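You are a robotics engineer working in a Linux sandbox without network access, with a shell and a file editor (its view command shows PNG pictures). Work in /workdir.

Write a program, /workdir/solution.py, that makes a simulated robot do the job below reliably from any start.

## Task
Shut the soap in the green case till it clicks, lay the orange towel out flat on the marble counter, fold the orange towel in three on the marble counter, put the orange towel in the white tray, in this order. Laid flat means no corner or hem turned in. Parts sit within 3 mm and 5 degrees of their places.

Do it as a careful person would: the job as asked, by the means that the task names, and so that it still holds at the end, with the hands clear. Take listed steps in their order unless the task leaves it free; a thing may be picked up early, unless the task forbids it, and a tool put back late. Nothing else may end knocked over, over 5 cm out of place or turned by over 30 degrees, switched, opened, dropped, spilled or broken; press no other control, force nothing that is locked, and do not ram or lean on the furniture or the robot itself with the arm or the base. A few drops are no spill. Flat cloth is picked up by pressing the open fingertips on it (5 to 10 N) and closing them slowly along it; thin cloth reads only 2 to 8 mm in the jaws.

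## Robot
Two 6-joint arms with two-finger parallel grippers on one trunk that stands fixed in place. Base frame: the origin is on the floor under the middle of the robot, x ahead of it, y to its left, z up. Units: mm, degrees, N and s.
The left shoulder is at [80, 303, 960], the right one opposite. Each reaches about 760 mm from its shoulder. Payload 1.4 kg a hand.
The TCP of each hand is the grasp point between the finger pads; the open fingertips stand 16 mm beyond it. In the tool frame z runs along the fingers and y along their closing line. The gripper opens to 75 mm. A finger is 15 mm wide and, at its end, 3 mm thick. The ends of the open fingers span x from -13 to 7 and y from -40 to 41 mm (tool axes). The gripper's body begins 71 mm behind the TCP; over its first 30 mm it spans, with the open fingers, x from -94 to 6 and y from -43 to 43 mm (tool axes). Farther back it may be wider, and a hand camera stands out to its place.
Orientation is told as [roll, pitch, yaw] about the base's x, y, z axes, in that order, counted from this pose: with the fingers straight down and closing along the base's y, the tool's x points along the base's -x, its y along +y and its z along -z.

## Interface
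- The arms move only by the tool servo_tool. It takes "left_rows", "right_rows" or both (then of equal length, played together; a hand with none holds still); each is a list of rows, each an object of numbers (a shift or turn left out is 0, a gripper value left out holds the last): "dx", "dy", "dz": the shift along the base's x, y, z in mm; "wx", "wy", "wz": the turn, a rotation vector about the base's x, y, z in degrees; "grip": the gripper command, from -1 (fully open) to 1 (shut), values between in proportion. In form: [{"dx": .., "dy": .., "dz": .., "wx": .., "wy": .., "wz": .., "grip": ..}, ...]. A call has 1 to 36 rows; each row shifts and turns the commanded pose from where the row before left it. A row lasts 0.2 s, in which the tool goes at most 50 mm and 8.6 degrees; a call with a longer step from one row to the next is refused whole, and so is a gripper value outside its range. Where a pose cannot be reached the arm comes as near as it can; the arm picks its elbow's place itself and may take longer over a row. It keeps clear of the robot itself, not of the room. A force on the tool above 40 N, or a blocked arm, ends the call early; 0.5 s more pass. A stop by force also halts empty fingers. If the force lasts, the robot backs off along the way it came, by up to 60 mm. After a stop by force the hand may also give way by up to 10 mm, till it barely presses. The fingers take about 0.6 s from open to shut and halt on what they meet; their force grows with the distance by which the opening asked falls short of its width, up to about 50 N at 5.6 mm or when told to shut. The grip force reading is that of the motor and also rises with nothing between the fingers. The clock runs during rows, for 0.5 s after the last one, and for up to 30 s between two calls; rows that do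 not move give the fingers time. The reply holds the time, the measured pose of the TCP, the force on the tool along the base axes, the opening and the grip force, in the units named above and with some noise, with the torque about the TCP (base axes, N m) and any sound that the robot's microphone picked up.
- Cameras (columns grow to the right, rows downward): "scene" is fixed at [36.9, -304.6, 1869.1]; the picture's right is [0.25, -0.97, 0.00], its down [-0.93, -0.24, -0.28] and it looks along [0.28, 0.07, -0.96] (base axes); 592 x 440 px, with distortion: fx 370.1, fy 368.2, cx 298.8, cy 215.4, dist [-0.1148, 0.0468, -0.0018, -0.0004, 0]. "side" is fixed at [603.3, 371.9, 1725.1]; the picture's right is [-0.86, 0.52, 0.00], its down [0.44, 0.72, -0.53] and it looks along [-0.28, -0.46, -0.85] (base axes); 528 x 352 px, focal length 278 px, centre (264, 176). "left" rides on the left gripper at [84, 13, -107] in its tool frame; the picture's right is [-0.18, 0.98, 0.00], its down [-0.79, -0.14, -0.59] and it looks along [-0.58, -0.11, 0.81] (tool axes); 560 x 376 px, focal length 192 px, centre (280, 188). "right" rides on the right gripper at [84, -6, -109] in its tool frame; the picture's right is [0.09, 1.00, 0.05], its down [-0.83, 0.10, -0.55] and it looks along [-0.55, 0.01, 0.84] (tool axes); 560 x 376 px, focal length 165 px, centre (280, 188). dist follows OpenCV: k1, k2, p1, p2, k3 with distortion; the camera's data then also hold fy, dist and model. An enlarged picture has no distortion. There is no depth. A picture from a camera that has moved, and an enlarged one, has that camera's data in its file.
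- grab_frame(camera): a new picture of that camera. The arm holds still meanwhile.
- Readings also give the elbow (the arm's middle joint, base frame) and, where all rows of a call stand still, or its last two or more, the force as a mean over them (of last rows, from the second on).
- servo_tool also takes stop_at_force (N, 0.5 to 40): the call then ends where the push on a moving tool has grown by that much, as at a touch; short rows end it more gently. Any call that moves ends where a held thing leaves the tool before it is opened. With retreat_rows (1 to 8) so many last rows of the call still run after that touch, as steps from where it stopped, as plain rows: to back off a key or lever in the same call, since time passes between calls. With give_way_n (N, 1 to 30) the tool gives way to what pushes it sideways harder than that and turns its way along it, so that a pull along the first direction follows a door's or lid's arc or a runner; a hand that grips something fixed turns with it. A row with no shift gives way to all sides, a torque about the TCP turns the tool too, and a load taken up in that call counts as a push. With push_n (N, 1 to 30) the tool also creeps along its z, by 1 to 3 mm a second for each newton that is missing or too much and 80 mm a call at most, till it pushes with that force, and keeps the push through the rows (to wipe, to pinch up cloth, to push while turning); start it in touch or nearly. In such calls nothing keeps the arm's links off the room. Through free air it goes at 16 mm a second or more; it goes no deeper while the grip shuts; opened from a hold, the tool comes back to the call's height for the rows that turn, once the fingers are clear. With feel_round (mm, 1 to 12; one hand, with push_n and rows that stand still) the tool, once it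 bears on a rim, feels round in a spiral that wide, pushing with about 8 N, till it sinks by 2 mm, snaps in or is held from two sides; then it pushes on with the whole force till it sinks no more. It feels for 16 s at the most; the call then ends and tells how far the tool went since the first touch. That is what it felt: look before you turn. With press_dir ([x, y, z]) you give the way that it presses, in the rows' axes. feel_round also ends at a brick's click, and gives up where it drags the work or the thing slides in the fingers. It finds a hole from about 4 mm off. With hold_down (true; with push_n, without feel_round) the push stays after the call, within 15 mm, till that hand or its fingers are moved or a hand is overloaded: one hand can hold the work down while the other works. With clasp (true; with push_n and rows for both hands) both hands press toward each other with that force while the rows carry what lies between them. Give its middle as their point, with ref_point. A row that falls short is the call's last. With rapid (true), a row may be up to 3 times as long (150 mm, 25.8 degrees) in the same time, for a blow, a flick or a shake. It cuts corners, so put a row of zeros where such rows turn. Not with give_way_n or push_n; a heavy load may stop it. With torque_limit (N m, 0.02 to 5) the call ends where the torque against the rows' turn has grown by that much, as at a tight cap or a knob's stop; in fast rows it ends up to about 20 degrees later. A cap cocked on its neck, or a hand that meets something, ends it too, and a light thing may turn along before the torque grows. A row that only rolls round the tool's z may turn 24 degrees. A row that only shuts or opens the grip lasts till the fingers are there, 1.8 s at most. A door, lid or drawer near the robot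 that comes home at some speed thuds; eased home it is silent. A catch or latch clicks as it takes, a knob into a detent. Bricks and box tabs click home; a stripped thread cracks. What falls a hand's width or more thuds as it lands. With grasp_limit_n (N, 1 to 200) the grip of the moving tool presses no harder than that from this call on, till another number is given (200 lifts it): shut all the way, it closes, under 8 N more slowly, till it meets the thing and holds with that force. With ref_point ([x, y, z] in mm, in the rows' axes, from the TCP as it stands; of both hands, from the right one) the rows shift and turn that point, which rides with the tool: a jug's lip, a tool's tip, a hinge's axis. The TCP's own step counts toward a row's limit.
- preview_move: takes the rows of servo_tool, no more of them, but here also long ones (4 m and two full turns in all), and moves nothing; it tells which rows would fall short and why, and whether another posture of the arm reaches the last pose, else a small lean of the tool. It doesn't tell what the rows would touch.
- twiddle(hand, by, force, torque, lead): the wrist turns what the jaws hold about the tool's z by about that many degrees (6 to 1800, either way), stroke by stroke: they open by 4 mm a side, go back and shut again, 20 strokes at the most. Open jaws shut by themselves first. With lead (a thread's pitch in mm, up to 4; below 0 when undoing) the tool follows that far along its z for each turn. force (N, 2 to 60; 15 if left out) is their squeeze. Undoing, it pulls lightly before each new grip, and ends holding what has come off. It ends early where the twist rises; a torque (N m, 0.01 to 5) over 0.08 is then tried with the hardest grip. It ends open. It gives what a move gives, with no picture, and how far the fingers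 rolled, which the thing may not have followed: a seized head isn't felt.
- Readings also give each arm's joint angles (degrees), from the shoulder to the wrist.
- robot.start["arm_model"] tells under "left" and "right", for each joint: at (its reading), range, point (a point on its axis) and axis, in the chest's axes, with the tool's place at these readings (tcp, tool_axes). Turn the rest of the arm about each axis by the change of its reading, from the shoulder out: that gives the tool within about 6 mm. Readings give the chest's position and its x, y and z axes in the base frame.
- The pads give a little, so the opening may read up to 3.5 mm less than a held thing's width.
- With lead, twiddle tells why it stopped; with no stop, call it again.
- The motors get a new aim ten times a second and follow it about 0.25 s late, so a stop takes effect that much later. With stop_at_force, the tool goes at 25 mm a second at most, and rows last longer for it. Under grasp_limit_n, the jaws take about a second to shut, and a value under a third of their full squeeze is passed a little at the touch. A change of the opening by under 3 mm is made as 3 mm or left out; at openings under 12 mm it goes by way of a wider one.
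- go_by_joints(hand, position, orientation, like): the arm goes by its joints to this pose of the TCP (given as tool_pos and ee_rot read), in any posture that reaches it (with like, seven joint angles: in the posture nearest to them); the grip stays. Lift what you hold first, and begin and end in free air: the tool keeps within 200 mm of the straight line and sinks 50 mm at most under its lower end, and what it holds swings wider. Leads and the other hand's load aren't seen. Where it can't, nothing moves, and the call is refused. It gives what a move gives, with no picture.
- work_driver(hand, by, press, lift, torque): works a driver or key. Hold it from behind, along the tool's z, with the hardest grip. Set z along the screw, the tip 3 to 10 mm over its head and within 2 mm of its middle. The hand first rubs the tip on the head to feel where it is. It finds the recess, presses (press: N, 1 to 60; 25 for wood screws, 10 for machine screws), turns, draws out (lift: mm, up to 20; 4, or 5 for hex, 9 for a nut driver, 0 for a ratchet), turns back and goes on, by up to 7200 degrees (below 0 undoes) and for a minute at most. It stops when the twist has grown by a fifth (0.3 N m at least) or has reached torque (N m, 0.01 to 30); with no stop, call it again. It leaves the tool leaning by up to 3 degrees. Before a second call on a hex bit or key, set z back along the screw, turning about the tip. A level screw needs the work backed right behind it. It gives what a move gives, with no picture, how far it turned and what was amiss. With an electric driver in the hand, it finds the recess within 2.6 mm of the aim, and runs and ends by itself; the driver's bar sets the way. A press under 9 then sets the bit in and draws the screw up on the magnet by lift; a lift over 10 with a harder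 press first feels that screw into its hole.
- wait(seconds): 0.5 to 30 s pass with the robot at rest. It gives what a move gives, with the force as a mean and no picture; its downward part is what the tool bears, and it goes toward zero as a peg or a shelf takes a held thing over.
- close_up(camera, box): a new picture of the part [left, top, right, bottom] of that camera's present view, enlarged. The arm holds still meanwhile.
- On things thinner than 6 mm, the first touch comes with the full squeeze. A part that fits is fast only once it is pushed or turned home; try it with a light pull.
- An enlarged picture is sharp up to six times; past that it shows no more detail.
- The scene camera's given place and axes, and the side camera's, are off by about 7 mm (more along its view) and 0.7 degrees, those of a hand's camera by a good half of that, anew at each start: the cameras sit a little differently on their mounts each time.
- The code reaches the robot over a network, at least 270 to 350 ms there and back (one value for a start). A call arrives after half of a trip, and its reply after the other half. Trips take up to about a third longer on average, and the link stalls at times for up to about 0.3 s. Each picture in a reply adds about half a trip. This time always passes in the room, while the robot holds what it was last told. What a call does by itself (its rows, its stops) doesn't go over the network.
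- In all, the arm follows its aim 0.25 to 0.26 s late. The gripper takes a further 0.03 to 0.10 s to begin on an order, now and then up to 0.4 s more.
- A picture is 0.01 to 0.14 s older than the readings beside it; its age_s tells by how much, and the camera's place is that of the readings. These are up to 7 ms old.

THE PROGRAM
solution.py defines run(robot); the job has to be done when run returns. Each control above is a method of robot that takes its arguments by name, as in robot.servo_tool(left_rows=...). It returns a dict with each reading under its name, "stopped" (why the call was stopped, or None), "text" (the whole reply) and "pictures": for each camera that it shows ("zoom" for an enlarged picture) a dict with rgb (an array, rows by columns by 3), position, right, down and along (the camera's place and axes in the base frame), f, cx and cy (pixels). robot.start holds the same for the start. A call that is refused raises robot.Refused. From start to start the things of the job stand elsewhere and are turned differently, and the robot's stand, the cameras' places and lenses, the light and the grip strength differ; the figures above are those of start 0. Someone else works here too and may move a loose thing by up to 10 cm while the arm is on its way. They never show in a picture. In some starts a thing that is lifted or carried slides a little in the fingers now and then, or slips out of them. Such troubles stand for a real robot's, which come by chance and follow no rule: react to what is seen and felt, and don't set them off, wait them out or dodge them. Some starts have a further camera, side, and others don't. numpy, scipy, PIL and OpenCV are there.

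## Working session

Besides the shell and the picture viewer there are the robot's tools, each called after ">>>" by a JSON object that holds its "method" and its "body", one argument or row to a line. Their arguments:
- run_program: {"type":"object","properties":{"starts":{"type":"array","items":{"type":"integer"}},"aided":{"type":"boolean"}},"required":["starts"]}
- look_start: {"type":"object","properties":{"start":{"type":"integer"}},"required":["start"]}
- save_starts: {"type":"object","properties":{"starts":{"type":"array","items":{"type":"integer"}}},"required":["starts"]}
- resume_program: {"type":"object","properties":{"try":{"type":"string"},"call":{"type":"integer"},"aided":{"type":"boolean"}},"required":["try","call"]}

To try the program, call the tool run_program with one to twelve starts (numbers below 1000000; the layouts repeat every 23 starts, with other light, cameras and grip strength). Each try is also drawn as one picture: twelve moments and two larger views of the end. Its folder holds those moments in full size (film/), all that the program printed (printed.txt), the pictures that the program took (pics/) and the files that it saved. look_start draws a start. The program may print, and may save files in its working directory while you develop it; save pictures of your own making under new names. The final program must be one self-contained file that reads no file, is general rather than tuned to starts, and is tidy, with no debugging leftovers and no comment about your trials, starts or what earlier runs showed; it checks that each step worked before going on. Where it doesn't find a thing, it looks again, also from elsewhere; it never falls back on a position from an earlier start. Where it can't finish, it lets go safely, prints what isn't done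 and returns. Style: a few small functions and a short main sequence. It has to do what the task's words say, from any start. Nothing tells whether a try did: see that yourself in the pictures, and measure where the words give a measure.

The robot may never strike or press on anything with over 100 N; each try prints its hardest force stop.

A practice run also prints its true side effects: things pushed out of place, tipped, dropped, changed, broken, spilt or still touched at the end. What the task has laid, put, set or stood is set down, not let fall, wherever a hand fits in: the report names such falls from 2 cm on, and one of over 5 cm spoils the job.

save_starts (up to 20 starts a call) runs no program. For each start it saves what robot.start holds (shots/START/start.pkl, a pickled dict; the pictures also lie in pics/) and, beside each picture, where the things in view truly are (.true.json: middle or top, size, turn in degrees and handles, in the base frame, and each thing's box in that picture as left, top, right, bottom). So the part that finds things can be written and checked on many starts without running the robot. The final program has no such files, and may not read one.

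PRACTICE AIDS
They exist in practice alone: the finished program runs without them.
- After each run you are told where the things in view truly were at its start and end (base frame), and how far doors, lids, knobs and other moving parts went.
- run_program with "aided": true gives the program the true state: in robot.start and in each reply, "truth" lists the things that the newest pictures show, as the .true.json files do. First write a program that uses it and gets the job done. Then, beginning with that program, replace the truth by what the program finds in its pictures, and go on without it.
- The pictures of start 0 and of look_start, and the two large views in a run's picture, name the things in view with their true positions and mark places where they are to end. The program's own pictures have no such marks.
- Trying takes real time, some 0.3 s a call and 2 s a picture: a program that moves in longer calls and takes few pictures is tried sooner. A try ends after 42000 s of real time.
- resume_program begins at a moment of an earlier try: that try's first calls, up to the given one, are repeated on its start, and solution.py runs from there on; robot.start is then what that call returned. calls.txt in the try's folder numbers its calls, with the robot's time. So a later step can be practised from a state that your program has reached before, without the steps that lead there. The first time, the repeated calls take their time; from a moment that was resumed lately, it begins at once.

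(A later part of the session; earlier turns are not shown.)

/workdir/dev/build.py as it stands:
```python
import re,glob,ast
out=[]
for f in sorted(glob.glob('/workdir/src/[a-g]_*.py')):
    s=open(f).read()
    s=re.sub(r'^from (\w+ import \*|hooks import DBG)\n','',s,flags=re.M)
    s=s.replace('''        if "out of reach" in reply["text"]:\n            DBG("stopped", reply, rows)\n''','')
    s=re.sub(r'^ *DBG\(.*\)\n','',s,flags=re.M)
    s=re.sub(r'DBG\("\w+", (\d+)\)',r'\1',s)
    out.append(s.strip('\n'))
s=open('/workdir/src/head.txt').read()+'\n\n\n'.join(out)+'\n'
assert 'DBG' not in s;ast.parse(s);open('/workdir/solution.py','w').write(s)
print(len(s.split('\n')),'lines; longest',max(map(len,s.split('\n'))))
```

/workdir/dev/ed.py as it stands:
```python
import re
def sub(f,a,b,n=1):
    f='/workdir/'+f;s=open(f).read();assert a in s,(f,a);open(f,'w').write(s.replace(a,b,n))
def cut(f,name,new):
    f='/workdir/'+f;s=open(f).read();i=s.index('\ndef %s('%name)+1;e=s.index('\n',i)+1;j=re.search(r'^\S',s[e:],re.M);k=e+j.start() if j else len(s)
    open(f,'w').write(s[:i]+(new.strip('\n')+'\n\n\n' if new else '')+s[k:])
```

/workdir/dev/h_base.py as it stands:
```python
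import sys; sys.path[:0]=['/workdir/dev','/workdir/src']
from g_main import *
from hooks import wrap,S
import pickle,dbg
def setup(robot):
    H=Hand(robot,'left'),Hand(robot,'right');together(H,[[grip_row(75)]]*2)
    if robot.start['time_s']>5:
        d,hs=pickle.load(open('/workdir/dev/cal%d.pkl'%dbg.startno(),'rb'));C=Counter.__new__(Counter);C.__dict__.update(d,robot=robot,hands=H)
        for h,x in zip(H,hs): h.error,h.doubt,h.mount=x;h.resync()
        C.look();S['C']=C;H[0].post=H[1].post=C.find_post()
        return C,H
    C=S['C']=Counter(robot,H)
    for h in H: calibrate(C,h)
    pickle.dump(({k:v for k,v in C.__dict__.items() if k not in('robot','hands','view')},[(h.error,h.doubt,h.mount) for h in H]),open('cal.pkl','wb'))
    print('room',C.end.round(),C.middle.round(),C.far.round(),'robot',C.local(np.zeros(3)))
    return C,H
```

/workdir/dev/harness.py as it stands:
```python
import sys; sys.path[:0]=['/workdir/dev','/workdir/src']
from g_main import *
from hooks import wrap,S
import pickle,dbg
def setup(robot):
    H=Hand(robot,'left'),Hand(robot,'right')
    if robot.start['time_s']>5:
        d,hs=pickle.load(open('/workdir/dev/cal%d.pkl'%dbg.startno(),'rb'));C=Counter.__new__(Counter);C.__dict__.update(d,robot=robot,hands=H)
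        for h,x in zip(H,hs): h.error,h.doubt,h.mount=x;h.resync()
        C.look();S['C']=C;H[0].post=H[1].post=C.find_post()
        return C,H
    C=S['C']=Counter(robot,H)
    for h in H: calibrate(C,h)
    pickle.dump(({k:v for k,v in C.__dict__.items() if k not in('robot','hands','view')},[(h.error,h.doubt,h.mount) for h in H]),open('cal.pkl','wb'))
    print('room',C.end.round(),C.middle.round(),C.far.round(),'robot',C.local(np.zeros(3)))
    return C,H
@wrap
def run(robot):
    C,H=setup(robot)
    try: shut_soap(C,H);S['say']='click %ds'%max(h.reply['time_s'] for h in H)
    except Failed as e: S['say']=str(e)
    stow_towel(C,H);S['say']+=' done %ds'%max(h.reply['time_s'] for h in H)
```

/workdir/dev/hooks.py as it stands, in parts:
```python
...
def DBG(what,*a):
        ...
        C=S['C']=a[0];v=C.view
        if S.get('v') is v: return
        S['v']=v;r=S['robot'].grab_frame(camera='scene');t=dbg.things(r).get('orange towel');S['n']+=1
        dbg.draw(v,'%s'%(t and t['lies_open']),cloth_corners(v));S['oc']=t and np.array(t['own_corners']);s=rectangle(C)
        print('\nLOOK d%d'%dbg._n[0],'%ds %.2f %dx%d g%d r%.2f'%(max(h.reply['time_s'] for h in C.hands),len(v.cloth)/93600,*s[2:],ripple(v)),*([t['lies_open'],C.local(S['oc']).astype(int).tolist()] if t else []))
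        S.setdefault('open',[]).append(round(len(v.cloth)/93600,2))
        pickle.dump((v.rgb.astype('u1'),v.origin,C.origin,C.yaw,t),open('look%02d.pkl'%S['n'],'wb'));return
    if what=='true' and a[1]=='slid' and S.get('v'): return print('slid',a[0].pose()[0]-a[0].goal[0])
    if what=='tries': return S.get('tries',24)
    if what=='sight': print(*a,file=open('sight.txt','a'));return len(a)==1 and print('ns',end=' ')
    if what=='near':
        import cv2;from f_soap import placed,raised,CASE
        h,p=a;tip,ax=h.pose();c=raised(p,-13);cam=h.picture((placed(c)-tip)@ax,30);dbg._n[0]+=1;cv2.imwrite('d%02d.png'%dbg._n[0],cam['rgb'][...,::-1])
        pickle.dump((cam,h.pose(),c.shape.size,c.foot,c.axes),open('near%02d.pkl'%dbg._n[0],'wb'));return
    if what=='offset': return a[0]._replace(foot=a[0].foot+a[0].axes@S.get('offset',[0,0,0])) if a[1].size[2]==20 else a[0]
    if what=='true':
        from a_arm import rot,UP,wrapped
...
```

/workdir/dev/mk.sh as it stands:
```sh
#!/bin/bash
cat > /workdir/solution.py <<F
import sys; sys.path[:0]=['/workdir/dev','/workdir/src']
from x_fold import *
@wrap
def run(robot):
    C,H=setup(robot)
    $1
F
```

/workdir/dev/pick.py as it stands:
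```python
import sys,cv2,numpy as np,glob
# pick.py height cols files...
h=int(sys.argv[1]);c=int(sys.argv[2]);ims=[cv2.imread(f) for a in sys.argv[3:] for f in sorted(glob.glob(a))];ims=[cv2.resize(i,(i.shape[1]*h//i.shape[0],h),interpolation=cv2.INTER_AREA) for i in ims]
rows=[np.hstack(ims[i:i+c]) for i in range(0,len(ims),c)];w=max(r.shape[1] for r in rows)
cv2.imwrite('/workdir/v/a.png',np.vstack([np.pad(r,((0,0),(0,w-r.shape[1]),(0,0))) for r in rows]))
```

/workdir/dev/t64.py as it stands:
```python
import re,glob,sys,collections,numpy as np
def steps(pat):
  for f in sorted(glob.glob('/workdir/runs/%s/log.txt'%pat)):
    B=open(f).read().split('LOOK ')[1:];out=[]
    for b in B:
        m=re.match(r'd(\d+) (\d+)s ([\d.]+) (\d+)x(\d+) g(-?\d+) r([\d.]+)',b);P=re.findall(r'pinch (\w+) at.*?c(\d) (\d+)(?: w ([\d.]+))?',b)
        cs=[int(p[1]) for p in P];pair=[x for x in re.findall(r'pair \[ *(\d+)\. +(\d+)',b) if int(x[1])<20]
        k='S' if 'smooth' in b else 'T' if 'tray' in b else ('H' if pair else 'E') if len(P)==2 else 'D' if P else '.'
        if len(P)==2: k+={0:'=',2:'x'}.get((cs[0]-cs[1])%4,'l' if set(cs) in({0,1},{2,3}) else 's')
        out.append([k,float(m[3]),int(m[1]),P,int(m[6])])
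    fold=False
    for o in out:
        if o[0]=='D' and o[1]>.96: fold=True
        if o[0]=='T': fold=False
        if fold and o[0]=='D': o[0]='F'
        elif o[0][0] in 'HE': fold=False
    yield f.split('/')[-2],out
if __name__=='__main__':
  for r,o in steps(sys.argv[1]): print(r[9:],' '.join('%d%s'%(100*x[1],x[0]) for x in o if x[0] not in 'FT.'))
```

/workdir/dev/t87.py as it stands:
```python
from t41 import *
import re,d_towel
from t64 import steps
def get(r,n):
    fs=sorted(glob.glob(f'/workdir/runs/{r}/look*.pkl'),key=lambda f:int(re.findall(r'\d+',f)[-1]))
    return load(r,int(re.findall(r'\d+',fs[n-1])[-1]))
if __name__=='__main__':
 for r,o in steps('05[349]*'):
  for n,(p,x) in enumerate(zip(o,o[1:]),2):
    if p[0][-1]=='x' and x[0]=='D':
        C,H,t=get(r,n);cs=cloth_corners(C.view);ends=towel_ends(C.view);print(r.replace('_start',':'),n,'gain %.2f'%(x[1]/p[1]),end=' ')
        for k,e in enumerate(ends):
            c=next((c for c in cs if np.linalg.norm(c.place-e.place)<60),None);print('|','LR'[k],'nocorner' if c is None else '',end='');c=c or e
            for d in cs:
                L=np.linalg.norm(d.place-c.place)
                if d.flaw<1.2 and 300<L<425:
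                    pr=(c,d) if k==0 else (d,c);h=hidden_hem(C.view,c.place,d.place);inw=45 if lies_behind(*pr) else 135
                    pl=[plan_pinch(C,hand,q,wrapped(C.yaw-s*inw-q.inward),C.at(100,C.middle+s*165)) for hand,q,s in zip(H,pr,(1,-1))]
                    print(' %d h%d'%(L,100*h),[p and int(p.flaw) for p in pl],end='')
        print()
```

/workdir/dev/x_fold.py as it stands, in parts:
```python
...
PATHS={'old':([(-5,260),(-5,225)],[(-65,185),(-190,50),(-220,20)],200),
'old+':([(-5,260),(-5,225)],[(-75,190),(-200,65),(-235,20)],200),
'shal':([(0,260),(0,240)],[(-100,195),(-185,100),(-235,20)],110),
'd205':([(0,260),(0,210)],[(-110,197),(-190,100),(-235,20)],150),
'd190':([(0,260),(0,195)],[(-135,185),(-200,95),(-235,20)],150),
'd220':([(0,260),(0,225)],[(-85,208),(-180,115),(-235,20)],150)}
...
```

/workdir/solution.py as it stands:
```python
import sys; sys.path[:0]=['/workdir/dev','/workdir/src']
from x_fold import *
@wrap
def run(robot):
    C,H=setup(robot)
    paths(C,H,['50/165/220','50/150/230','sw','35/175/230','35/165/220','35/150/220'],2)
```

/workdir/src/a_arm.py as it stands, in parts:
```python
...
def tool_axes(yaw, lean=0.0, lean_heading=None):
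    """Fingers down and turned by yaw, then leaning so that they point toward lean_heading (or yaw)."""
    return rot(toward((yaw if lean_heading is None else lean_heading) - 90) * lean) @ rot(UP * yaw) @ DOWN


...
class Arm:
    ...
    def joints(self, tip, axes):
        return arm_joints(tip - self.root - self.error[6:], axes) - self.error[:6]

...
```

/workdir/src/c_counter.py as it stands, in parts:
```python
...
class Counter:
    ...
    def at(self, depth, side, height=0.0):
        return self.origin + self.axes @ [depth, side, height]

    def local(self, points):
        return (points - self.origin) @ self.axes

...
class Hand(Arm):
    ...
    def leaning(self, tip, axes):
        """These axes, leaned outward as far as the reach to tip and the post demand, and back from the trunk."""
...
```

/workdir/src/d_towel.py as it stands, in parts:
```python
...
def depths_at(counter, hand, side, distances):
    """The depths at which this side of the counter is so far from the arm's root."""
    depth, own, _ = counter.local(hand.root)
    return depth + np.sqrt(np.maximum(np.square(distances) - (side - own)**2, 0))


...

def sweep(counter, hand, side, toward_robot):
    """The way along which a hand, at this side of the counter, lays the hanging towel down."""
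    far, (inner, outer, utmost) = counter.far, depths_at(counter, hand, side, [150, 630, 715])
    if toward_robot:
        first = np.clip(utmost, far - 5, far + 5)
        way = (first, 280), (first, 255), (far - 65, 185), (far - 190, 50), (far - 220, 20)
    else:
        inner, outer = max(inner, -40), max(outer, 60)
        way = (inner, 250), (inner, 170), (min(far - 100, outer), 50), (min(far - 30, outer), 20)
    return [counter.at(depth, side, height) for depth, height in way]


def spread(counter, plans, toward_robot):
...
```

>>> {"method": "resume_program", "body": {
  "try": "079_start127",
  "call": 351,
  "aided": true
}}

```text
start 127: the program ran to its end; ended at 973 s after 112 calls; force stops 0; side effects: none; picture: runs/083_start127/film.png
truly, at the start (base frame, mm): green soap case middle [542.0, 220.0, 782.0], turned 22.0 degrees; small soap cake middle [449.0, 156.0, 784.0], turned 138.0 degrees; soap case lid middle [628.0, 237.0, 783.0], turned -10.0 degrees; orange towel middle [581.0, -333.0, 786.0], its own corners [[558.0, -238.0, 770.0], [661.0, -345.0, 770.0], [733.0, -380.0, 775.0], [454.0, -392.0, 771.0]], 33% lying open; marble counter top [543.0, 238.0, 767.0], turned -84.0 degrees; white tray top [544.0, 419.0, 771.0], turned 7.0 degrees; white tray middle [544.0, 419.0, 780.0], turned 7.0 degrees; soap board middle [552.0, 231.0, 770.0], turned 11.0 degrees
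truly, at the end (base frame, mm): green soap case middle [542.0, 220.0, 782.0], turned 22.0 degrees; small soap cake middle [449.0, 156.0, 784.0], turned 137.0 degrees; soap case lid middle [628.0, 237.0, 783.0], turned -10.0 degrees; orange towel middle [544.0, -66.0, 772.0], its own corners [[446.0, -268.0, 773.0], [400.0, 113.0, 772.0], [586.0, 136.0, 770.0], [659.0, -252.0, 770.0]], 89% lying open; marble counter top [543.0, 238.0, 767.0], turned -84.0 degrees; white tray top [544.0, 419.0, 771.0], turned 7.0 degrees
truly, parts that move: crusher lever turns from 0 (shut) to 80 (open) degrees: 80 at the start, 80 to 80 on the way, 80 at the end; sunday lid turns from 0 (shut) to 115 (open) degrees: -0 at the start, -0 to -0 on the way, -0 at the end; monday lid turns from 0 (shut) to 115 (open) degrees: -0 at the start, -0 to -0 on the way, -0 at the end; top hearing drawer slides from 0 (shut) to 380 (open) mm: 0 at the start, 0 to 0 on the way, 0 at the end; saturday lid turns from 0 (shut) to 115 (open) degrees: -0 at the start, -0 to -0 on the way, -0 at the end
[0.91]
```

```bash
cd /workdir; grep -v "^  |" runs/083_start127/log.txt | cut -c1-130 | grep . | sed -E 's/ +/ /g'; cd dev; python pick.py 200 6 ../runs/083_start127/s*.png
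```

```text
ns pinch left at [32. 97.] yaw -39 lean 0 err [ 3.1 -1.9 4.1] 3.1 w 5.4
ns pinch right at [ 40. -231.] yaw 49 lean 0 err [0.2 2.4 2.8] 7.3 w 6.0
P 50/165/220 [171, 160] 0.75 [-41 -31] 34
P 50/150/230 [161, 144] 0.75 [-91 -48] 35
P sw [229, 218] 0.82 [-32 -29] 36
P 35/175/230 [178, 168] 0.76 [-51 -46] 35
P 35/165/220 [170, 161] 0.75 [-59 -41] 36
P 35/150/220 [156, 147] 0.76 [-62 -47] 35
P 50/165/220 [173, 159] 0.74 [-75 -55] 33
P 50/150/230 [157, 146] 0.77 [-71 -53] 34
P sw [232, 219] 0.84 [-29 -27] 36
P 35/175/230 [178, 172] 0.79 [-54 -28] 36
P 35/165/220 [171, 161] 0.76 [-59 -51] 36
P 35/150/220 [155, 146] 0.77 [-67 -32] 35
LOOK d1 970s 0.91 217x390 g7 r0.07 0.89 [[11, -259, 8], [0, 124, 7], [187, 129, 5], [224, -263, 5]]
```

View /workdir/v/a.png

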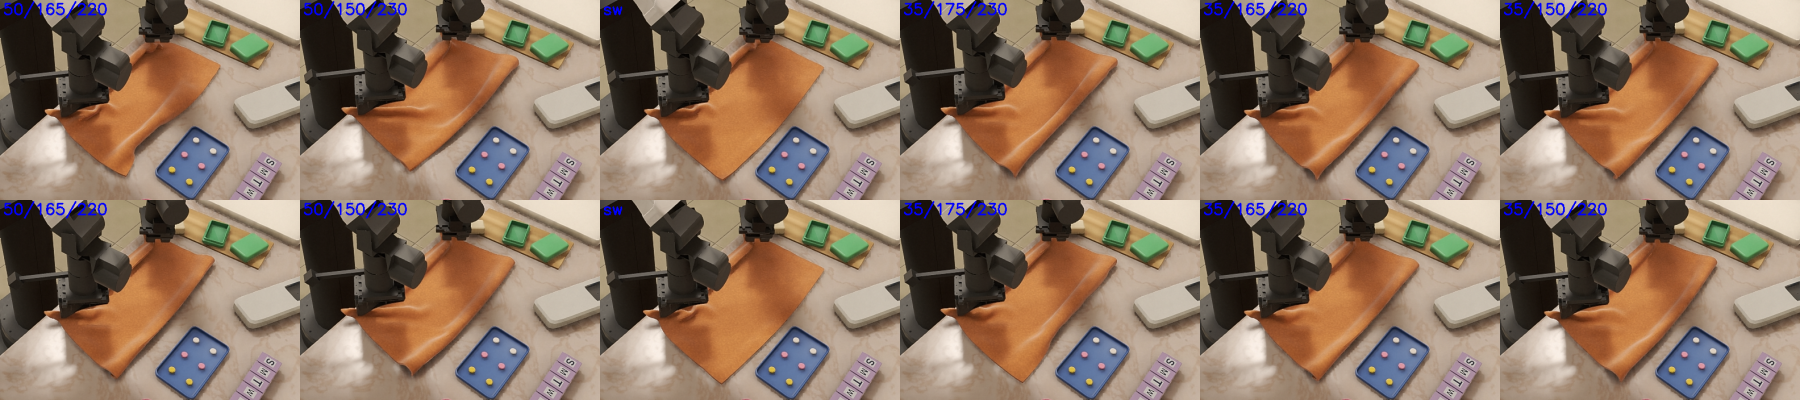

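```bash
cd /workdir; cat >> dev/x_fold.py <<'E'
N=[]
for dz in(20,-20,0):
  for k,w in dict(a=[(-50,160),(-140,130)],b=[(-75,160),(-150,125)],c=[(-35,183),(-75,158),(-160,118)],d=[(-25,178),(-68,156),(-155,120)]).items():
    N.append('%s%+d'%(k,dz));PATHS[N[-1]]=([(-15,260+dz),(-15,225+dz)],[(d,z+dz) for d,z in w]+[(-190,80+dz/2),(-220,20)],245)
E
dev/mk.sh "paths(C,H,N,1)"
```

```text
(no output)
```

>>> {"method": "resume_program", "body": {
  "try": "079_start127",
  "call": 351,
  "aided": true
}}

```text
start 127: the program ran to its end; ended at 975 s after 112 calls; force stops 0; side effects: none; picture: runs/084_start127/film.png
truly, at the start (base frame, mm): green soap case middle [542.0, 220.0, 782.0], turned 22.0 degrees; small soap cake middle [449.0, 156.0, 784.0], turned 138.0 degrees; soap case lid middle [628.0, 237.0, 783.0], turned -10.0 degrees; orange towel middle [581.0, -333.0, 786.0], its own corners [[558.0, -238.0, 770.0], [661.0, -345.0, 770.0], [733.0, -380.0, 775.0], [454.0, -392.0, 771.0]], 33% lying open; marble counter top [543.0, 238.0, 767.0], turned -84.0 degrees; white tray top [544.0, 419.0, 771.0], turned 7.0 degrees; white tray middle [544.0, 419.0, 780.0], turned 7.0 degrees; soap board middle [552.0, 231.0, 770.0], turned 11.0 degrees
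truly, at the end (base frame, mm): green soap case middle [542.0, 220.0, 782.0], turned 22.0 degrees; small soap cake middle [449.0, 156.0, 784.0], turned 137.0 degrees; soap case lid middle [628.0, 237.0, 783.0], turned -10.0 degrees; orange towel middle [530.0, -70.0, 771.0], its own corners [[432.0, -271.0, 773.0], [393.0, 117.0, 771.0], [632.0, 136.0, 770.0], [664.0, -259.0, 771.0]], 99% lying open; marble counter top [543.0, 238.0, 767.0], turned -84.0 degrees; white tray top [544.0, 419.0, 771.0], turned 7.0 degrees
truly, parts that move: crusher lever turns from 0 (shut) to 80 (open) degrees: 80 at the start, 80 to 80 on the way, 80 at the end; sunday lid turns from 0 (shut) to 115 (open) degrees: -0 at the start, -0 to -0 on the way, -0 at the end; monday lid turns from 0 (shut) to 115 (open) degrees: -0 at the start, -0 to -0 on the way, -0 at the end; top hearing drawer slides from 0 (shut) to 380 (open) mm: 0 at the start, 0 to 0 on the way, 0 at the end; saturday lid turns from 0 (shut) to 115 (open) degrees: -0 at the start, -0 to -0 on the way, -0 at the end
[1.03]
```

```bash
cd /workdir; grep -v "^  |" runs/084_start127/log.txt | cut -c1-130 | grep . | sed -E 's/ +/ /g'; cd dev; python pick.py 200 6 ../runs/084_start127/s*.png
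```

```text
ns pinch left at [32. 97.] yaw -39 lean 0 err [ 3.1 -1.9 4.1] 3.1 w 5.4
ns pinch right at [ 40. -231.] yaw 49 lean 0 err [-1.6 2.1 2.5] 6.4 w 4.5
P a+20 [249, 238] 0.75 [-53 -44] 37
P b+20 [249, 240] 0.72 [-76 -43] 36
P c+20 [253, 238] 0.75 [-78 -50] 36
P d+20 [249, 237] 0.78 [-47 -40] 36
P a-20 [211, 199] 0.78 [-42 -19] 38
P b-20 [214, 200] 0.84 [-27 -14] 38
P c-20 [210, 198] 0.81 [-26 -26] 38
P d-20 [213, 200] 0.81 [-28 -24] 38
P a+0 [230, 219] 0.86 [-29 -16] 38
P b+0 [233, 220] 0.84 [-32 -20] 37
P c+0 [231, 221] 0.85 [-33 -21] 38
P d+0 [231, 221] 0.83 [-33 -26] 35
LOOK d1 971s 1.03 242x393 g6 r0.11 0.99 [[-2, -261, 8], [-6, 128, 6], [233, 125, 5], [229, -270, 6]]
```

View /workdir/v/a.png

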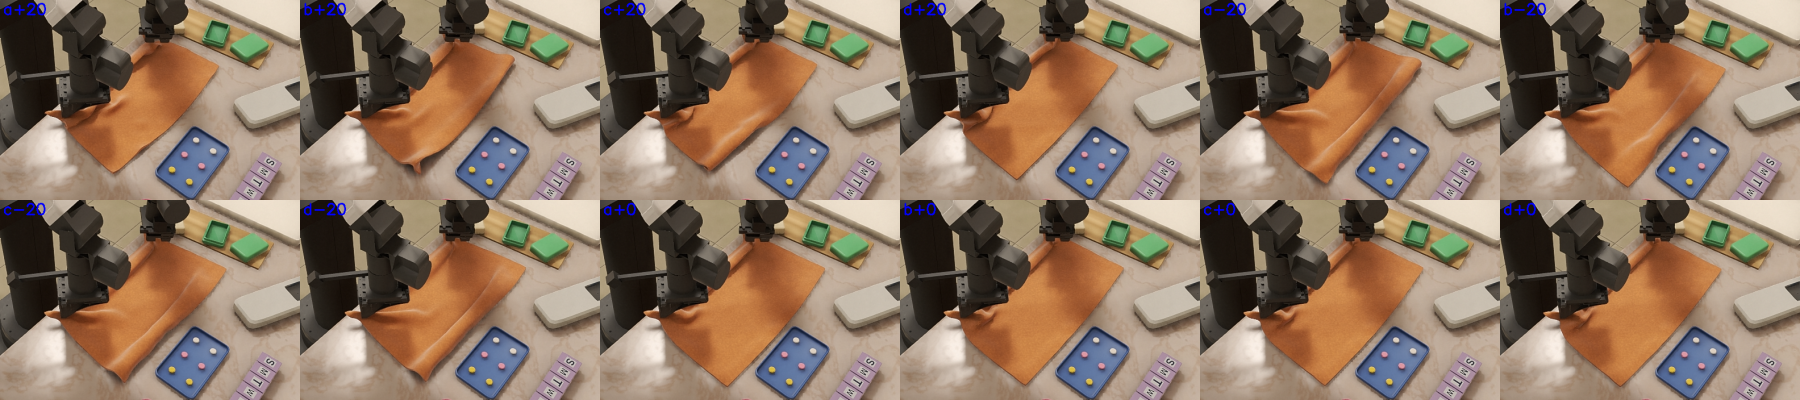

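```bash
cd /workdir; grep -E "out of reach|left_joint|left_tool_pos|left_ee" runs/079_start30/short.txt | cut -c1-330 | head -12; cd dev; cat > t93.py <<'E'
from t87 import *
C,H,t=get('079_start30',24);h=H[0];print(C.local(h.root),C.yaw)
for yaw in(-36,-60):
  for d in(150,175,200,217,227):
    o=[]
    for z in(280,235,160):
        tip=C.at(d,C.end-65,z);ax=h.leaning(tip,tool_axes(yaw));o.append((int(np.degrees(np.arccos(-ax[2,2]))),h.joints(tip,ax)[1:].astype(int).tolist()))
    print(yaw,d,int(np.linalg.norm((tip-h.root)[:2])),*o)
E
python t93.py
```

```text
left_tool_pos: [404.2, -251.5, 815.8]
left_ee_rot: [21.7, -37.8, -91.1]
left_joint angles: [59.9, 69.1, 0.0, 42.7, 25.5, 91.2, -24.2]
left hand out of reach, approached as far as the arm can: row 1 (row 1: the arm can't take that pose from this posture; short by 0.0 mm and 5.0 degrees)
right hand out of reach, approached as far as the arm can: row 1 (row 1: the arm can't take that pose from this posture; short by 0.0 mm and 4.0 degrees)
left_tool_pos: [353.4, -240.9, 807.8]
left_ee_rot: [1.1, -33.0, -63.3]
left_joint angles: [61.7, 70.9, 0.0, 35.8, 40.3, 90.2, -1.4]
left hand out of reach, approached as far as the arm can: row 1 (row 1: the arm can't take that pose from this posture; short by 0.0 mm and 3.0 degrees)
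left_tool_pos: [348.3, -246.2, 812.6]
left_ee_rot: [-20.2, -25.5, -23.0]
left_joint angles: [59.4, 71.0, 0.0, 35.4, 41.6, 87.8, 32.4]
[-329.5  289.   195. ] -1.75
-36 150 695 (70, [45, 48, 13, 0, 14]) (64, [50, 45, 17, 0, 14]) (57, [57, 42, 20, 0, 15])
-36 175 713 (75, [48, 48, 6, 0, 13]) (69, [52, 45, 11, 0, 13]) (61, [59, 43, 14, 0, 13])
-36 200 731 (79, [51, 47, 0, 0, 11]) (73, [54, 44, 4, 0, 11]) (66, [61, 42, 8, 0, 12])
-36 217 743 (83, [52, 48, -7, 0, 10]) (78, [56, 46, -2, 0, 10]) (69, [64, 40, 4, 0, 11])
-36 227 750 (83, [55, 42, -4, 0, 10]) (79, [58, 44, -3, 0, 10]) (72, [64, 41, 0, 0, 10])
-60 150 695 (70, [46, 47, 13, 2, -8]) (64, [50, 44, 18, 2, -8]) (56, [58, 42, 21, 2, -7])
-60 175 713 (75, [48, 48, 6, 2, -10]) (69, [52, 45, 11, 2, -9]) (61, [59, 42, 14, 2, -9])
-60 200 731 (79, [51, 47, 0, 2, -11]) (73, [55, 44, 4, 2, -11]) (65, [61, 41, 8, 2, -11])
-60 217 743 (83, [53, 48, -7, 2, -12]) (78, [56, 46, -2, 2, -12]) (69, [64, 39, 4, 2, -12])
-60 227 750 (83, [56, 42, -4, 2, -13]) (79, [58, 44, -4, 2, -13]) (72, [64, 41, 0, 2, -12])
```

```bash
cd /workdir/dev && cat > /tmp/e.py <<'E'
from ed import *
cut('src/d_towel.py','sweep','''
def sweep(counter, hand, side, toward_robot):
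    """The way along which a hand, at this side of the counter, lays the hanging towel down.

    Toward the robot it starts with a quick drop, so that the lower hem lands while it still swings behind."""
    far, (inner, outer) = counter.far, np.maximum(depths_at(counter, hand, side, [150, 630]), [-40, 60])
    if toward_robot:
        way = zip(far - np.array([15, 15, 25, 68, 155, 190, 220]), (270, 235, 188, 164, 125, 83, 20))
    else:
        way = (inner, 250), (inner, 170), (min(far - 100, outer), 50), (min(far - 30, outer), 20)
    return [counter.at(depth, side, height) for depth, height in way]
''')
E
PYTHONPATH=. python /tmp/e.py && cd /workdir && python dev/build.py && sed -i "s/S.get('tries',24)/S.get('tries',30)/" dev/hooks.py && cp dev/harness.py solution.py && cp -r src src_bak6
```

```text
1687 lines; longest 120
```

>>> {"method": "run_program", "body": {
  "starts": [132,133,134,135,136,137],
  "aided": true
}}

```text
start 132: the program ran to its end; ended at 1347 s after 633 calls; force stops 0; side effects: none; picture: runs/085_start132/film.png
truly, at the start (base frame, mm): green soap case middle [608.0, 184.0, 775.0], turned -1.0 degrees; small soap cake middle [540.0, 119.0, 777.0], turned 0.0 degrees; soap case lid middle [695.0, 97.0, 776.0], turned 54.0 degrees; orange towel middle [672.0, -422.0, 779.0], its own corners [[646.0, -325.0, 763.0], [752.0, -433.0, 762.0], [823.0, -463.0, 775.0], [539.0, -485.0, 764.0]], 35% lying open; marble counter top [629.0, 181.0, 760.0], turned -86.0 degrees; white tray top [635.0, 350.0, 764.0], turned 3.0 degrees
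truly, at the end (base frame, mm): green soap case middle [608.0, 184.0, 775.0], turned -1.0 degrees; small soap cake middle [540.0, 119.0, 777.0], turned 0.0 degrees; soap case lid middle [708.0, 106.0, 776.0], turned 56.0 degrees; orange towel middle [625.0, 335.0, 775.0], its own corners [[522.0, 402.0, 778.0], [512.0, 286.0, 778.0], [752.0, 295.0, 773.0], [749.0, 388.0, 779.0]], 34% lying open; marble counter top [629.0, 181.0, 760.0], turned -86.0 degrees; white tray top [635.0, 350.0, 764.0], turned 3.0 degrees
truly, parts that move: top hearing drawer slides from 0 (shut) to 380 (open) mm: 0 at the start, 0 to 0 on the way, 0 at the end; crusher lever turns from 0 (shut) to 80 (open) degrees: 80 at the start, 80 to 80 on the way, 80 at the end; sunday lid turns from 0 (shut) to 115 (open) degrees: -0 at the start, -0 to -0 on the way, -0 at the end; monday lid turns from 0 (shut) to 115 (open) degrees: -0 at the start, -0 to -0 on the way, -0 at the end; tuesday lid turns from 0 (shut) to 115 (open) degrees: -0 at the start, -0 to -0 on the way, -0 at the end; wednesday lid turns from 0 (shut) to 115 (open) degrees: -0 at the start, -0 to -0 on the way, -0 at the end; thursday lid turns from 0 (shut) to 115 (open) degrees: -0 at the start, -0 to -0 on the way, -0 at the end; friday lid turns from 0 (shut) to 115 (open) degrees: -0 at the start, -0 to -0 on the way, -0 at the end
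[0.36, 0.6, 0.6, 0.37, 0.63, 0.82, 0.77, 0.56, 0.45, 0.35, 0.51, 0.44, 0.44, 0.63, 0.56, 0.98, 1.01, 1.02, 0.98, 1.04, 1.03, 0.78, 0.69, 0.46, 0.38, 0.36, 0.36] the soap, its case or its lid is out of reach done 1342s

start 133: the program ran to its end; ended at 1425 s after 766 calls; force stops 0; side effects: none; picture: runs/085_start133/film.png
truly, at the start (base frame, mm): green soap case middle [463.0, 175.0, 777.0], turned 84.0 degrees; small soap cake middle [323.0, 134.0, 778.0], turned 155.0 degrees; soap case lid middle [567.0, 140.0, 777.0], turned -12.0 degrees; orange towel middle [381.0, -416.0, 781.0], its own corners [[360.0, -322.0, 764.0], [461.0, -431.0, 764.0], [534.0, -467.0, 769.0], [254.0, -457.0, 766.0]], 33% lying open; marble counter top [449.0, 179.0, 762.0], turned -93.0 degrees; white tray top [487.0, 341.0, 765.0], turned -7.0 degrees; white tray middle [487.0, 341.0, 774.0], turned -7.0 degrees; tablet middle [546.0, -186.0, 768.0], turned -8.0 degrees; tablet middle [539.0, -231.0, 768.0], turned -8.0 degrees; tablet counting tray middle [565.0, -189.0, 766.0], turned -98.0 degrees; tablet middle [592.0, -147.0, 768.0], turned -8.0 degrees; tablet middle [585.0, -192.0, 768.0], turned -8.0 degrees; tablet middle [579.0, -236.0, 768.0], turned -8.0 degrees; soap board middle [449.0, 156.0, 764.0], turned -14.0 degrees; medicine cup middle [567.0, -358.0, 782.0], turned -3.0 degrees; tablet crusher middle [638.0, 33.0, 794.0], turned -13.0 degrees
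truly, at the end (base frame, mm): green soap case middle [477.0, 173.0, 777.0], turned 83.0 degrees; small soap cake middle [475.0, 174.0, 783.0], turned 85.0 degrees; soap case lid middle [477.0, 173.0, 790.0], turned -97.0 degrees; orange towel middle [375.0, -165.0, 768.0], its own corners [[253.0, -321.0, 764.0], [244.0, -156.0, 799.0], [407.0, 19.0, 764.0], [497.0, -340.0, 764.0]], 76% lying open; marble counter top [449.0, 179.0, 762.0], turned -93.0 degrees; white tray top [487.0, 341.0, 765.0], turned -7.0 degrees; grey face flannel middle [397.0, -604.0, 767.0], its own corners [[498.0, -648.0, 764.0], [497.0, -647.0, 770.0], [299.0, -646.0, 770.0], [299.0, -649.0, 764.0]], 55% lying open
truly, parts that move: top hearing drawer slides from 0 (shut) to 380 (open) mm: 0 at the start, 0 to 0 on the way, 0 at the end; crusher lever turns from 0 (shut) to 80 (open) degrees: 80 at the start, 80 to 80 on the way, 80 at the end; top tablet drawer slides from 0 (shut) to 380 (open) mm: 30.7 at the start, 30.7 to 30.7 on the way, 30.7 at the end; main top cupboard door turns from 0 (shut) to 100 (open) degrees: 0 at the start, 0 to 0 on the way, 0 at the end; sunday lid turns from 0 (shut) to 115 (open) degrees: -0 at the start, -0 to -0 on the way, -0 at the end; saturday lid turns from 0 (shut) to 115 (open) degrees: -0 at the start, -0 to -0 on the way, -0 at the end; monday lid turns from 0 (shut) to 115 (open) degrees: -0 at the start, -0 to -0 on the way, -0 at the end
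[0.34, 0.46, 0.69, 0.71, 0.44, 0.99, 0.98, 1.0, 0.99, 0.98, 0.99, 0.76, 0.76, 0.6, 0.6, 0.61, 0.96, 1.02, 1.02, 0.77, 0.77, 0.38, 0.62, 0.94, 1.01, 1.02, 0.98, 1.02, 1.03, 0.77] click 177s Failed('the towel does not stay folded')

start 134: the program ran to its end; ended at 688 s after 389 calls; force stops 0; side effects: none; picture: runs/085_start134/film.png
truly, at the start (base frame, mm): green soap case middle [401.0, 204.0, 778.0], turned -63.0 degrees; small soap cake middle [378.0, 298.0, 782.0], turned -29.0 degrees; soap case lid middle [580.0, 265.0, 781.0], turned -142.0 degrees; orange towel middle [512.0, -291.0, 784.0], its own corners [[484.0, -194.0, 768.0], [592.0, -299.0, 768.0], [670.0, -325.0, 772.0], [379.0, -353.0, 769.0]], 35% lying open; marble counter top [473.0, 303.0, 765.0], turned -85.0 degrees; white tray top [489.0, 485.0, 769.0], turned 5.0 degrees; soap board middle [481.0, 292.0, 768.0], turned -1.0 degrees; white tray middle [489.0, 485.0, 778.0], turned 5.0 degrees; crusher lever middle [696.0, 240.0, 909.0], turned to 80.0 degrees (shut 0.0, open 80.0)
truly, at the end (base frame, mm): green soap case middle [412.0, 313.0, 780.0], turned -90.0 degrees; small soap cake middle [413.0, 312.0, 787.0], turned -92.0 degrees; soap case lid middle [412.0, 313.0, 793.0], turned -90.0 degrees; orange towel middle [488.0, 484.0, 780.0], its own corners [[618.0, 443.0, 775.0], [606.0, 547.0, 792.0], [368.0, 533.0, 797.0], [380.0, 435.0, 778.0]], 36% lying open; marble counter top [473.0, 303.0, 765.0], turned -85.0 degrees; white tray top [489.0, 485.0, 769.0], turned 5.0 degrees; white tray middle [489.0, 485.0, 778.0], turned 5.0 degrees
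truly, parts that move: crusher lever turns from 0 (shut) to 80 (open) degrees: 80 at the start, 80 to 80 on the way, 80 at the end; top hearing drawer slides from 0 (shut) to 380 (open) mm: 0 at the start, 0 to 0 on the way, 0 at the end; sunday lid turns from 0 (shut) to 115 (open) degrees: -0 at the start, -0 to -0 on the way, -0 at the end; monday lid turns from 0 (shut) to 115 (open) degrees: -0 at the start, -0 to -0 on the way, -0 at the end; tuesday lid turns from 0 (shut) to 115 (open) degrees: -0 at the start, -0 to -0 on the way, -0 at the end; wednesday lid turns from 0 (shut) to 115 (open) degrees: -0 at the start, -0 to -0 on the way, -0 at the end; thursday lid turns from 0 (shut) to 115 (open) degrees: -0 at the start, -0 to -0 on the way, -0 at the end; friday lid turns from 0 (shut) to 115 (open) degrees: -0 at the start, -0 to -0 on the way, -0 at the end
[0.37, 0.47, 0.58, 0.87, 1.01, 1.02, 0.78, 0.7, 0.44, 0.43, 0.35, 0.37] click 247s done 684s

start 135: the program ran to its end; ended at 879 s after 451 calls; force stops 0; side effects: none; picture: runs/085_start135/film.png
truly, at the start (base frame, mm): green soap case middle [362.0, 72.0, 779.0], turned 21.0 degrees; small soap cake middle [303.0, 35.0, 781.0], turned -153.0 degrees; soap case lid middle [483.0, 55.0, 780.0], turned 153.0 degrees; orange towel middle [337.0, -479.0, 782.0], its own corners [[319.0, -380.0, 767.0], [414.0, -496.0, 767.0], [489.0, -530.0, 767.0], [190.0, -522.0, 770.0]], 38% lying open; marble counter top [394.0, 114.0, 764.0], turned -94.0 degrees; white tray top [432.0, 292.0, 768.0], turned -4.0 degrees; white tray middle [432.0, 292.0, 777.0], turned -4.0 degrees; tablet counting tray middle [509.0, -253.0, 769.0], turned -93.0 degrees; medicine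 cup middle [489.0, -375.0, 785.0], turned -8.0 degrees; blue face flannel middle [596.0, 489.0, 770.0], its own corners [[560.0, 403.0, 767.0], [560.0, 405.0, 773.0], [560.0, 572.0, 773.0], [556.0, 572.0, 767.0]], 56% lying open; soap board middle [382.0, 72.0, 767.0], turned 6.0 degrees; crusher lever middle [595.0, 22.0, 908.0], turned to 80.0 degrees (shut 0.0, open 80.0); tablet crusher middle [589.0, -51.0, 797.0], turned -4.0 degrees; sunday lid middle [654.0, -173.0, 788.0], turned to -0.0 degrees (shut 0.0, open 115.0); monday lid middle [659.0, -201.0, 788.0], turned to -0.0 degrees (shut 0.0, open 115.0); tuesday lid middle [664.0, -229.0, 788.0], turned to -0.0 degrees (shut 0.0, open 115.0)
truly, at the end (base frame, mm): green soap case middle [367.0, 63.0, 779.0], turned 21.0 degrees; small soap cake middle [368.0, 66.0, 786.0], turned -159.0 degrees; soap case lid middle [367.0, 63.0, 792.0], turned 21.0 degrees; orange towel middle [441.0, 286.0, 780.0], its own corners [[568.0, 255.0, 772.0], [570.0, 342.0, 771.0], [350.0, 367.0, 779.0], [349.0, 233.0, 781.0]], 34% lying open; marble counter top [394.0, 114.0, 764.0], turned -94.0 degrees; white tray top [432.0, 292.0, 768.0], turned -4.0 degrees; grey face flannel middle [325.0, -667.0, 770.0], its own corners [[425.0, -714.0, 767.0], [424.0, -713.0, 773.0], [227.0, -708.0, 773.0], [226.0, -711.0, 767.0]], 55% lying open; water thermometer middle [487.0, -603.0, 771.0], turned -94.0 degrees
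truly, parts that move: crusher lever turns from 0 (shut) to 80 (open) degrees: 80 at the start, 80 to 80 on the way, 80 at the end; sunday lid turns from 0 (shut) to 115 (open) degrees: -0 at the start, -0 to -0 on the way, -0 at the end; monday lid turns from 0 (shut) to 115 (open) degrees: -0 at the start, -0 to -0 on the way, -0 at the end; tuesday lid turns from 0 (shut) to 115 (open) degrees: -0 at the start, -0 to -0 on the way, -0 at the end; top hearing drawer slides from 0 (shut) to 380 (open) mm: 62.4 at the start, 62.4 to 62.4 on the way, 62.4 at the end; wednesday lid turns from 0 (shut) to 115 (open) degrees: -0 at the start, -0 to -0 on the way, -0 at the end; top tablet drawer slides from 0 (shut) to 380 (open) mm: 42.7 at the start, 42.7 to 42.7 on the way, 42.7 at the end; water thermometer power button slides from 0 (shut) to 3 (open) mm: -0 at the start, -0 to -0 on the way, -0 at the end
[0.4, 0.27, 0.42, 0.43, 0.44, 0.54, 0.51, 0.53, 0.98, 0.56, 0.81, 0.71, 0.73, 0.44, 0.39, 0.38] click 188s done 874s

start 136: the program ran to its end; ended at 688 s after 350 calls; force stops 0; side effects: none; picture: runs/085_start136/film.png
truly, at the start (base frame, mm): green soap case middle [458.0, 313.0, 772.0], turned -177.0 degrees; small soap cake middle [377.0, 335.0, 774.0], turned 158.0 degrees; soap case lid middle [557.0, 335.0, 773.0], turned -99.0 degrees; orange towel middle [473.0, -195.0, 777.0], its own corners [[430.0, -108.0, 760.0], [552.0, -192.0, 760.0], [612.0, -183.0, 789.0], [374.0, -268.0, 762.0]], 33% lying open; marble counter top [469.0, 361.0, 757.0], turned -89.0 degrees; white tray top [491.0, 542.0, 761.0], turned -1.0 degrees; white tray middle [491.0, 542.0, 770.0], turned -1.0 degrees; soap board middle [469.0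, 331.0, 760.0], turned -14.0 degrees; tablet counting tray middle [630.0, -16.0, 762.0], turned -93.0 degrees; medicine cup middle [629.0, -165.0, 777.0], turned 1.0 degrees
truly, at the end (base frame, mm): green soap case middle [460.0, 302.0, 772.0], turned -176.0 degrees; small soap cake middle [459.0, 304.0, 779.0], turned 3.0 degrees; soap case lid middle [460.0, 302.0, 785.0], turned -176.0 degrees; orange towel middle [484.0, 547.0, 771.0], its own corners [[605.0, 503.0, 771.0], [595.0, 614.0, 792.0], [367.0, 591.0, 786.0], [368.0, 488.0, 770.0]], 34% lying open; marble counter top [469.0, 361.0, 757.0], turned -89.0 degrees; white tray top [491.0, 542.0, 761.0], turned -1.0 degrees; grey face flannel middle [479.0, -424.0, 763.0], its own corners [[583.0, -460.0, 760.0], [582.0, -459.0, 766.0], [385.0, -474.0, 766.0], [385.0, -477.0, 760.0]], 55% lying open
truly, parts that move: top hearing drawer slides from 0 (shut) to 380 (open) mm: 0 at the start, 0 to 0 on the way, 0 at the end; crusher lever turns from 0 (shut) to 80 (open) degrees: 80 at the start, 80 to 80 on the way, 80 at the end; sunday lid turns from 0 (shut) to 115 (open) degrees: -0 at the start, -0 to -0 on the way, -0 at the end; monday lid turns from 0 (shut) to 115 (open) degrees: -0 at the start, -0 to -0 on the way, -0 at the end; tuesday lid turns from 0 (shut) to 115 (open) degrees: -0 at the start, -0 to -0 on the way, -0 at the end; wednesday lid turns from 0 (shut) to 115 (open) degrees: -0 at the start, -0 to -0 on the way, -0 at the end; thursday lid turns from 0 (shut) to 115 (open) degrees: -0 at the start, -0 to -0 on the way, -0 at the end; friday lid turns from 0 (shut) to 115 (open) degrees: -0 at the start, -0 to -0 on the way, -0 at the end
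[0.34, 0.54, 0.64, 0.77, 0.83, 0.94, 1.03, 0.79, 0.7, 0.43, 0.37, 0.36, 0.36] click 179s done 683s

start 137: the program ran to its end; ended at 1934 s after 929 calls; force stops 0; side effects: none; picture: runs/085_start137/film.png
truly, at the start (base frame, mm): green soap case middle [582.0, 54.0, 780.0], turned -15.0 degrees; small soap cake middle [486.0, 15.0, 782.0], turned 10.0 degrees; soap case lid middle [662.0, 33.0, 781.0], turned -172.0 degrees; orange towel middle [523.0, -480.0, 785.0], its own corners [[492.0, -387.0, 768.0], [602.0, -489.0, 768.0], [643.0, -494.0, 807.0], [415.0, -543.0, 769.0]], 32% lying open; marble counter top [579.0, 66.0, 765.0], turned -96.0 degrees; white tray top [607.0, 235.0, 769.0], turned -10.0 degrees; white tray middle [607.0, 235.0, 777.0], turned -10.0 degrees; tablet counting tray middle [681.0, -328.0, 770.0], turned -65.0 degrees
truly, at the end (base frame, mm): green soap case middle [539.0, 72.0, 780.0], turned 71.0 degrees; small soap cake middle [538.0, 72.0, 786.0], turned 70.0 degrees; soap case lid middle [539.0, 72.0, 793.0], turned -109.0 degrees; orange towel middle [614.0, 234.0, 779.0], its own corners [[509.0, 319.0, 790.0], [510.0, 197.0, 777.0], [740.0, 172.0, 772.0], [721.0, 272.0, 790.0]], 37% lying open; marble counter top [579.0, 66.0, 765.0], turned -96.0 degrees; white tray top [607.0, 235.0, 769.0], turned -10.0 degrees
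truly, parts that move: top hearing drawer slides from 0 (shut) to 380 (open) mm: 0 at the start, 0 to 0 on the way, 0 at the end; sunday lid turns from 0 (shut) to 115 (open) degrees: -0 at the start, -0 to -0 on the way, -0 at the end; crusher lever turns from 0 (shut) to 80 (open) degrees: 80 at the start, 80 to 80 on the way, 80 at the end; monday lid turns from 0 (shut) to 115 (open) degrees: -0 at the start, -0 to -0 on the way, -0 at the end; tuesday lid turns from 0 (shut) to 115 (open) degrees: -0 at the start, -0 to -0 on the way, -0 at the end; wednesday lid turns from 0 (shut) to 115 (open) degrees: -0 at the start, -0 to -0 on the way, -0 at the end; thursday lid turns from 0 (shut) to 115 (open) degrees: -0 at the start, -0 to -0 on the way, -0 at the end; top tablet drawer slides from 0 (shut) to 380 (open) mm: 0 at the start, 0 to 0 on the way, 0 at the end
[0.33, 0.47, 0.62, 0.63, 0.63, 0.64, 0.41, 0.47, 0.45, 0.41, 0.62, 0.37, 0.47, 0.44, 0.4, 0.43, 0.61, 0.41, 0.43, 0.68, 0.74, 0.49, 0.77, 0.84, 0.85, 0.86, 0.9, 0.95, 0.97, 0.97, 0.77, 0.73, 0.4, 0.38, 0.39, 0.39] click 431s done 1930s
```

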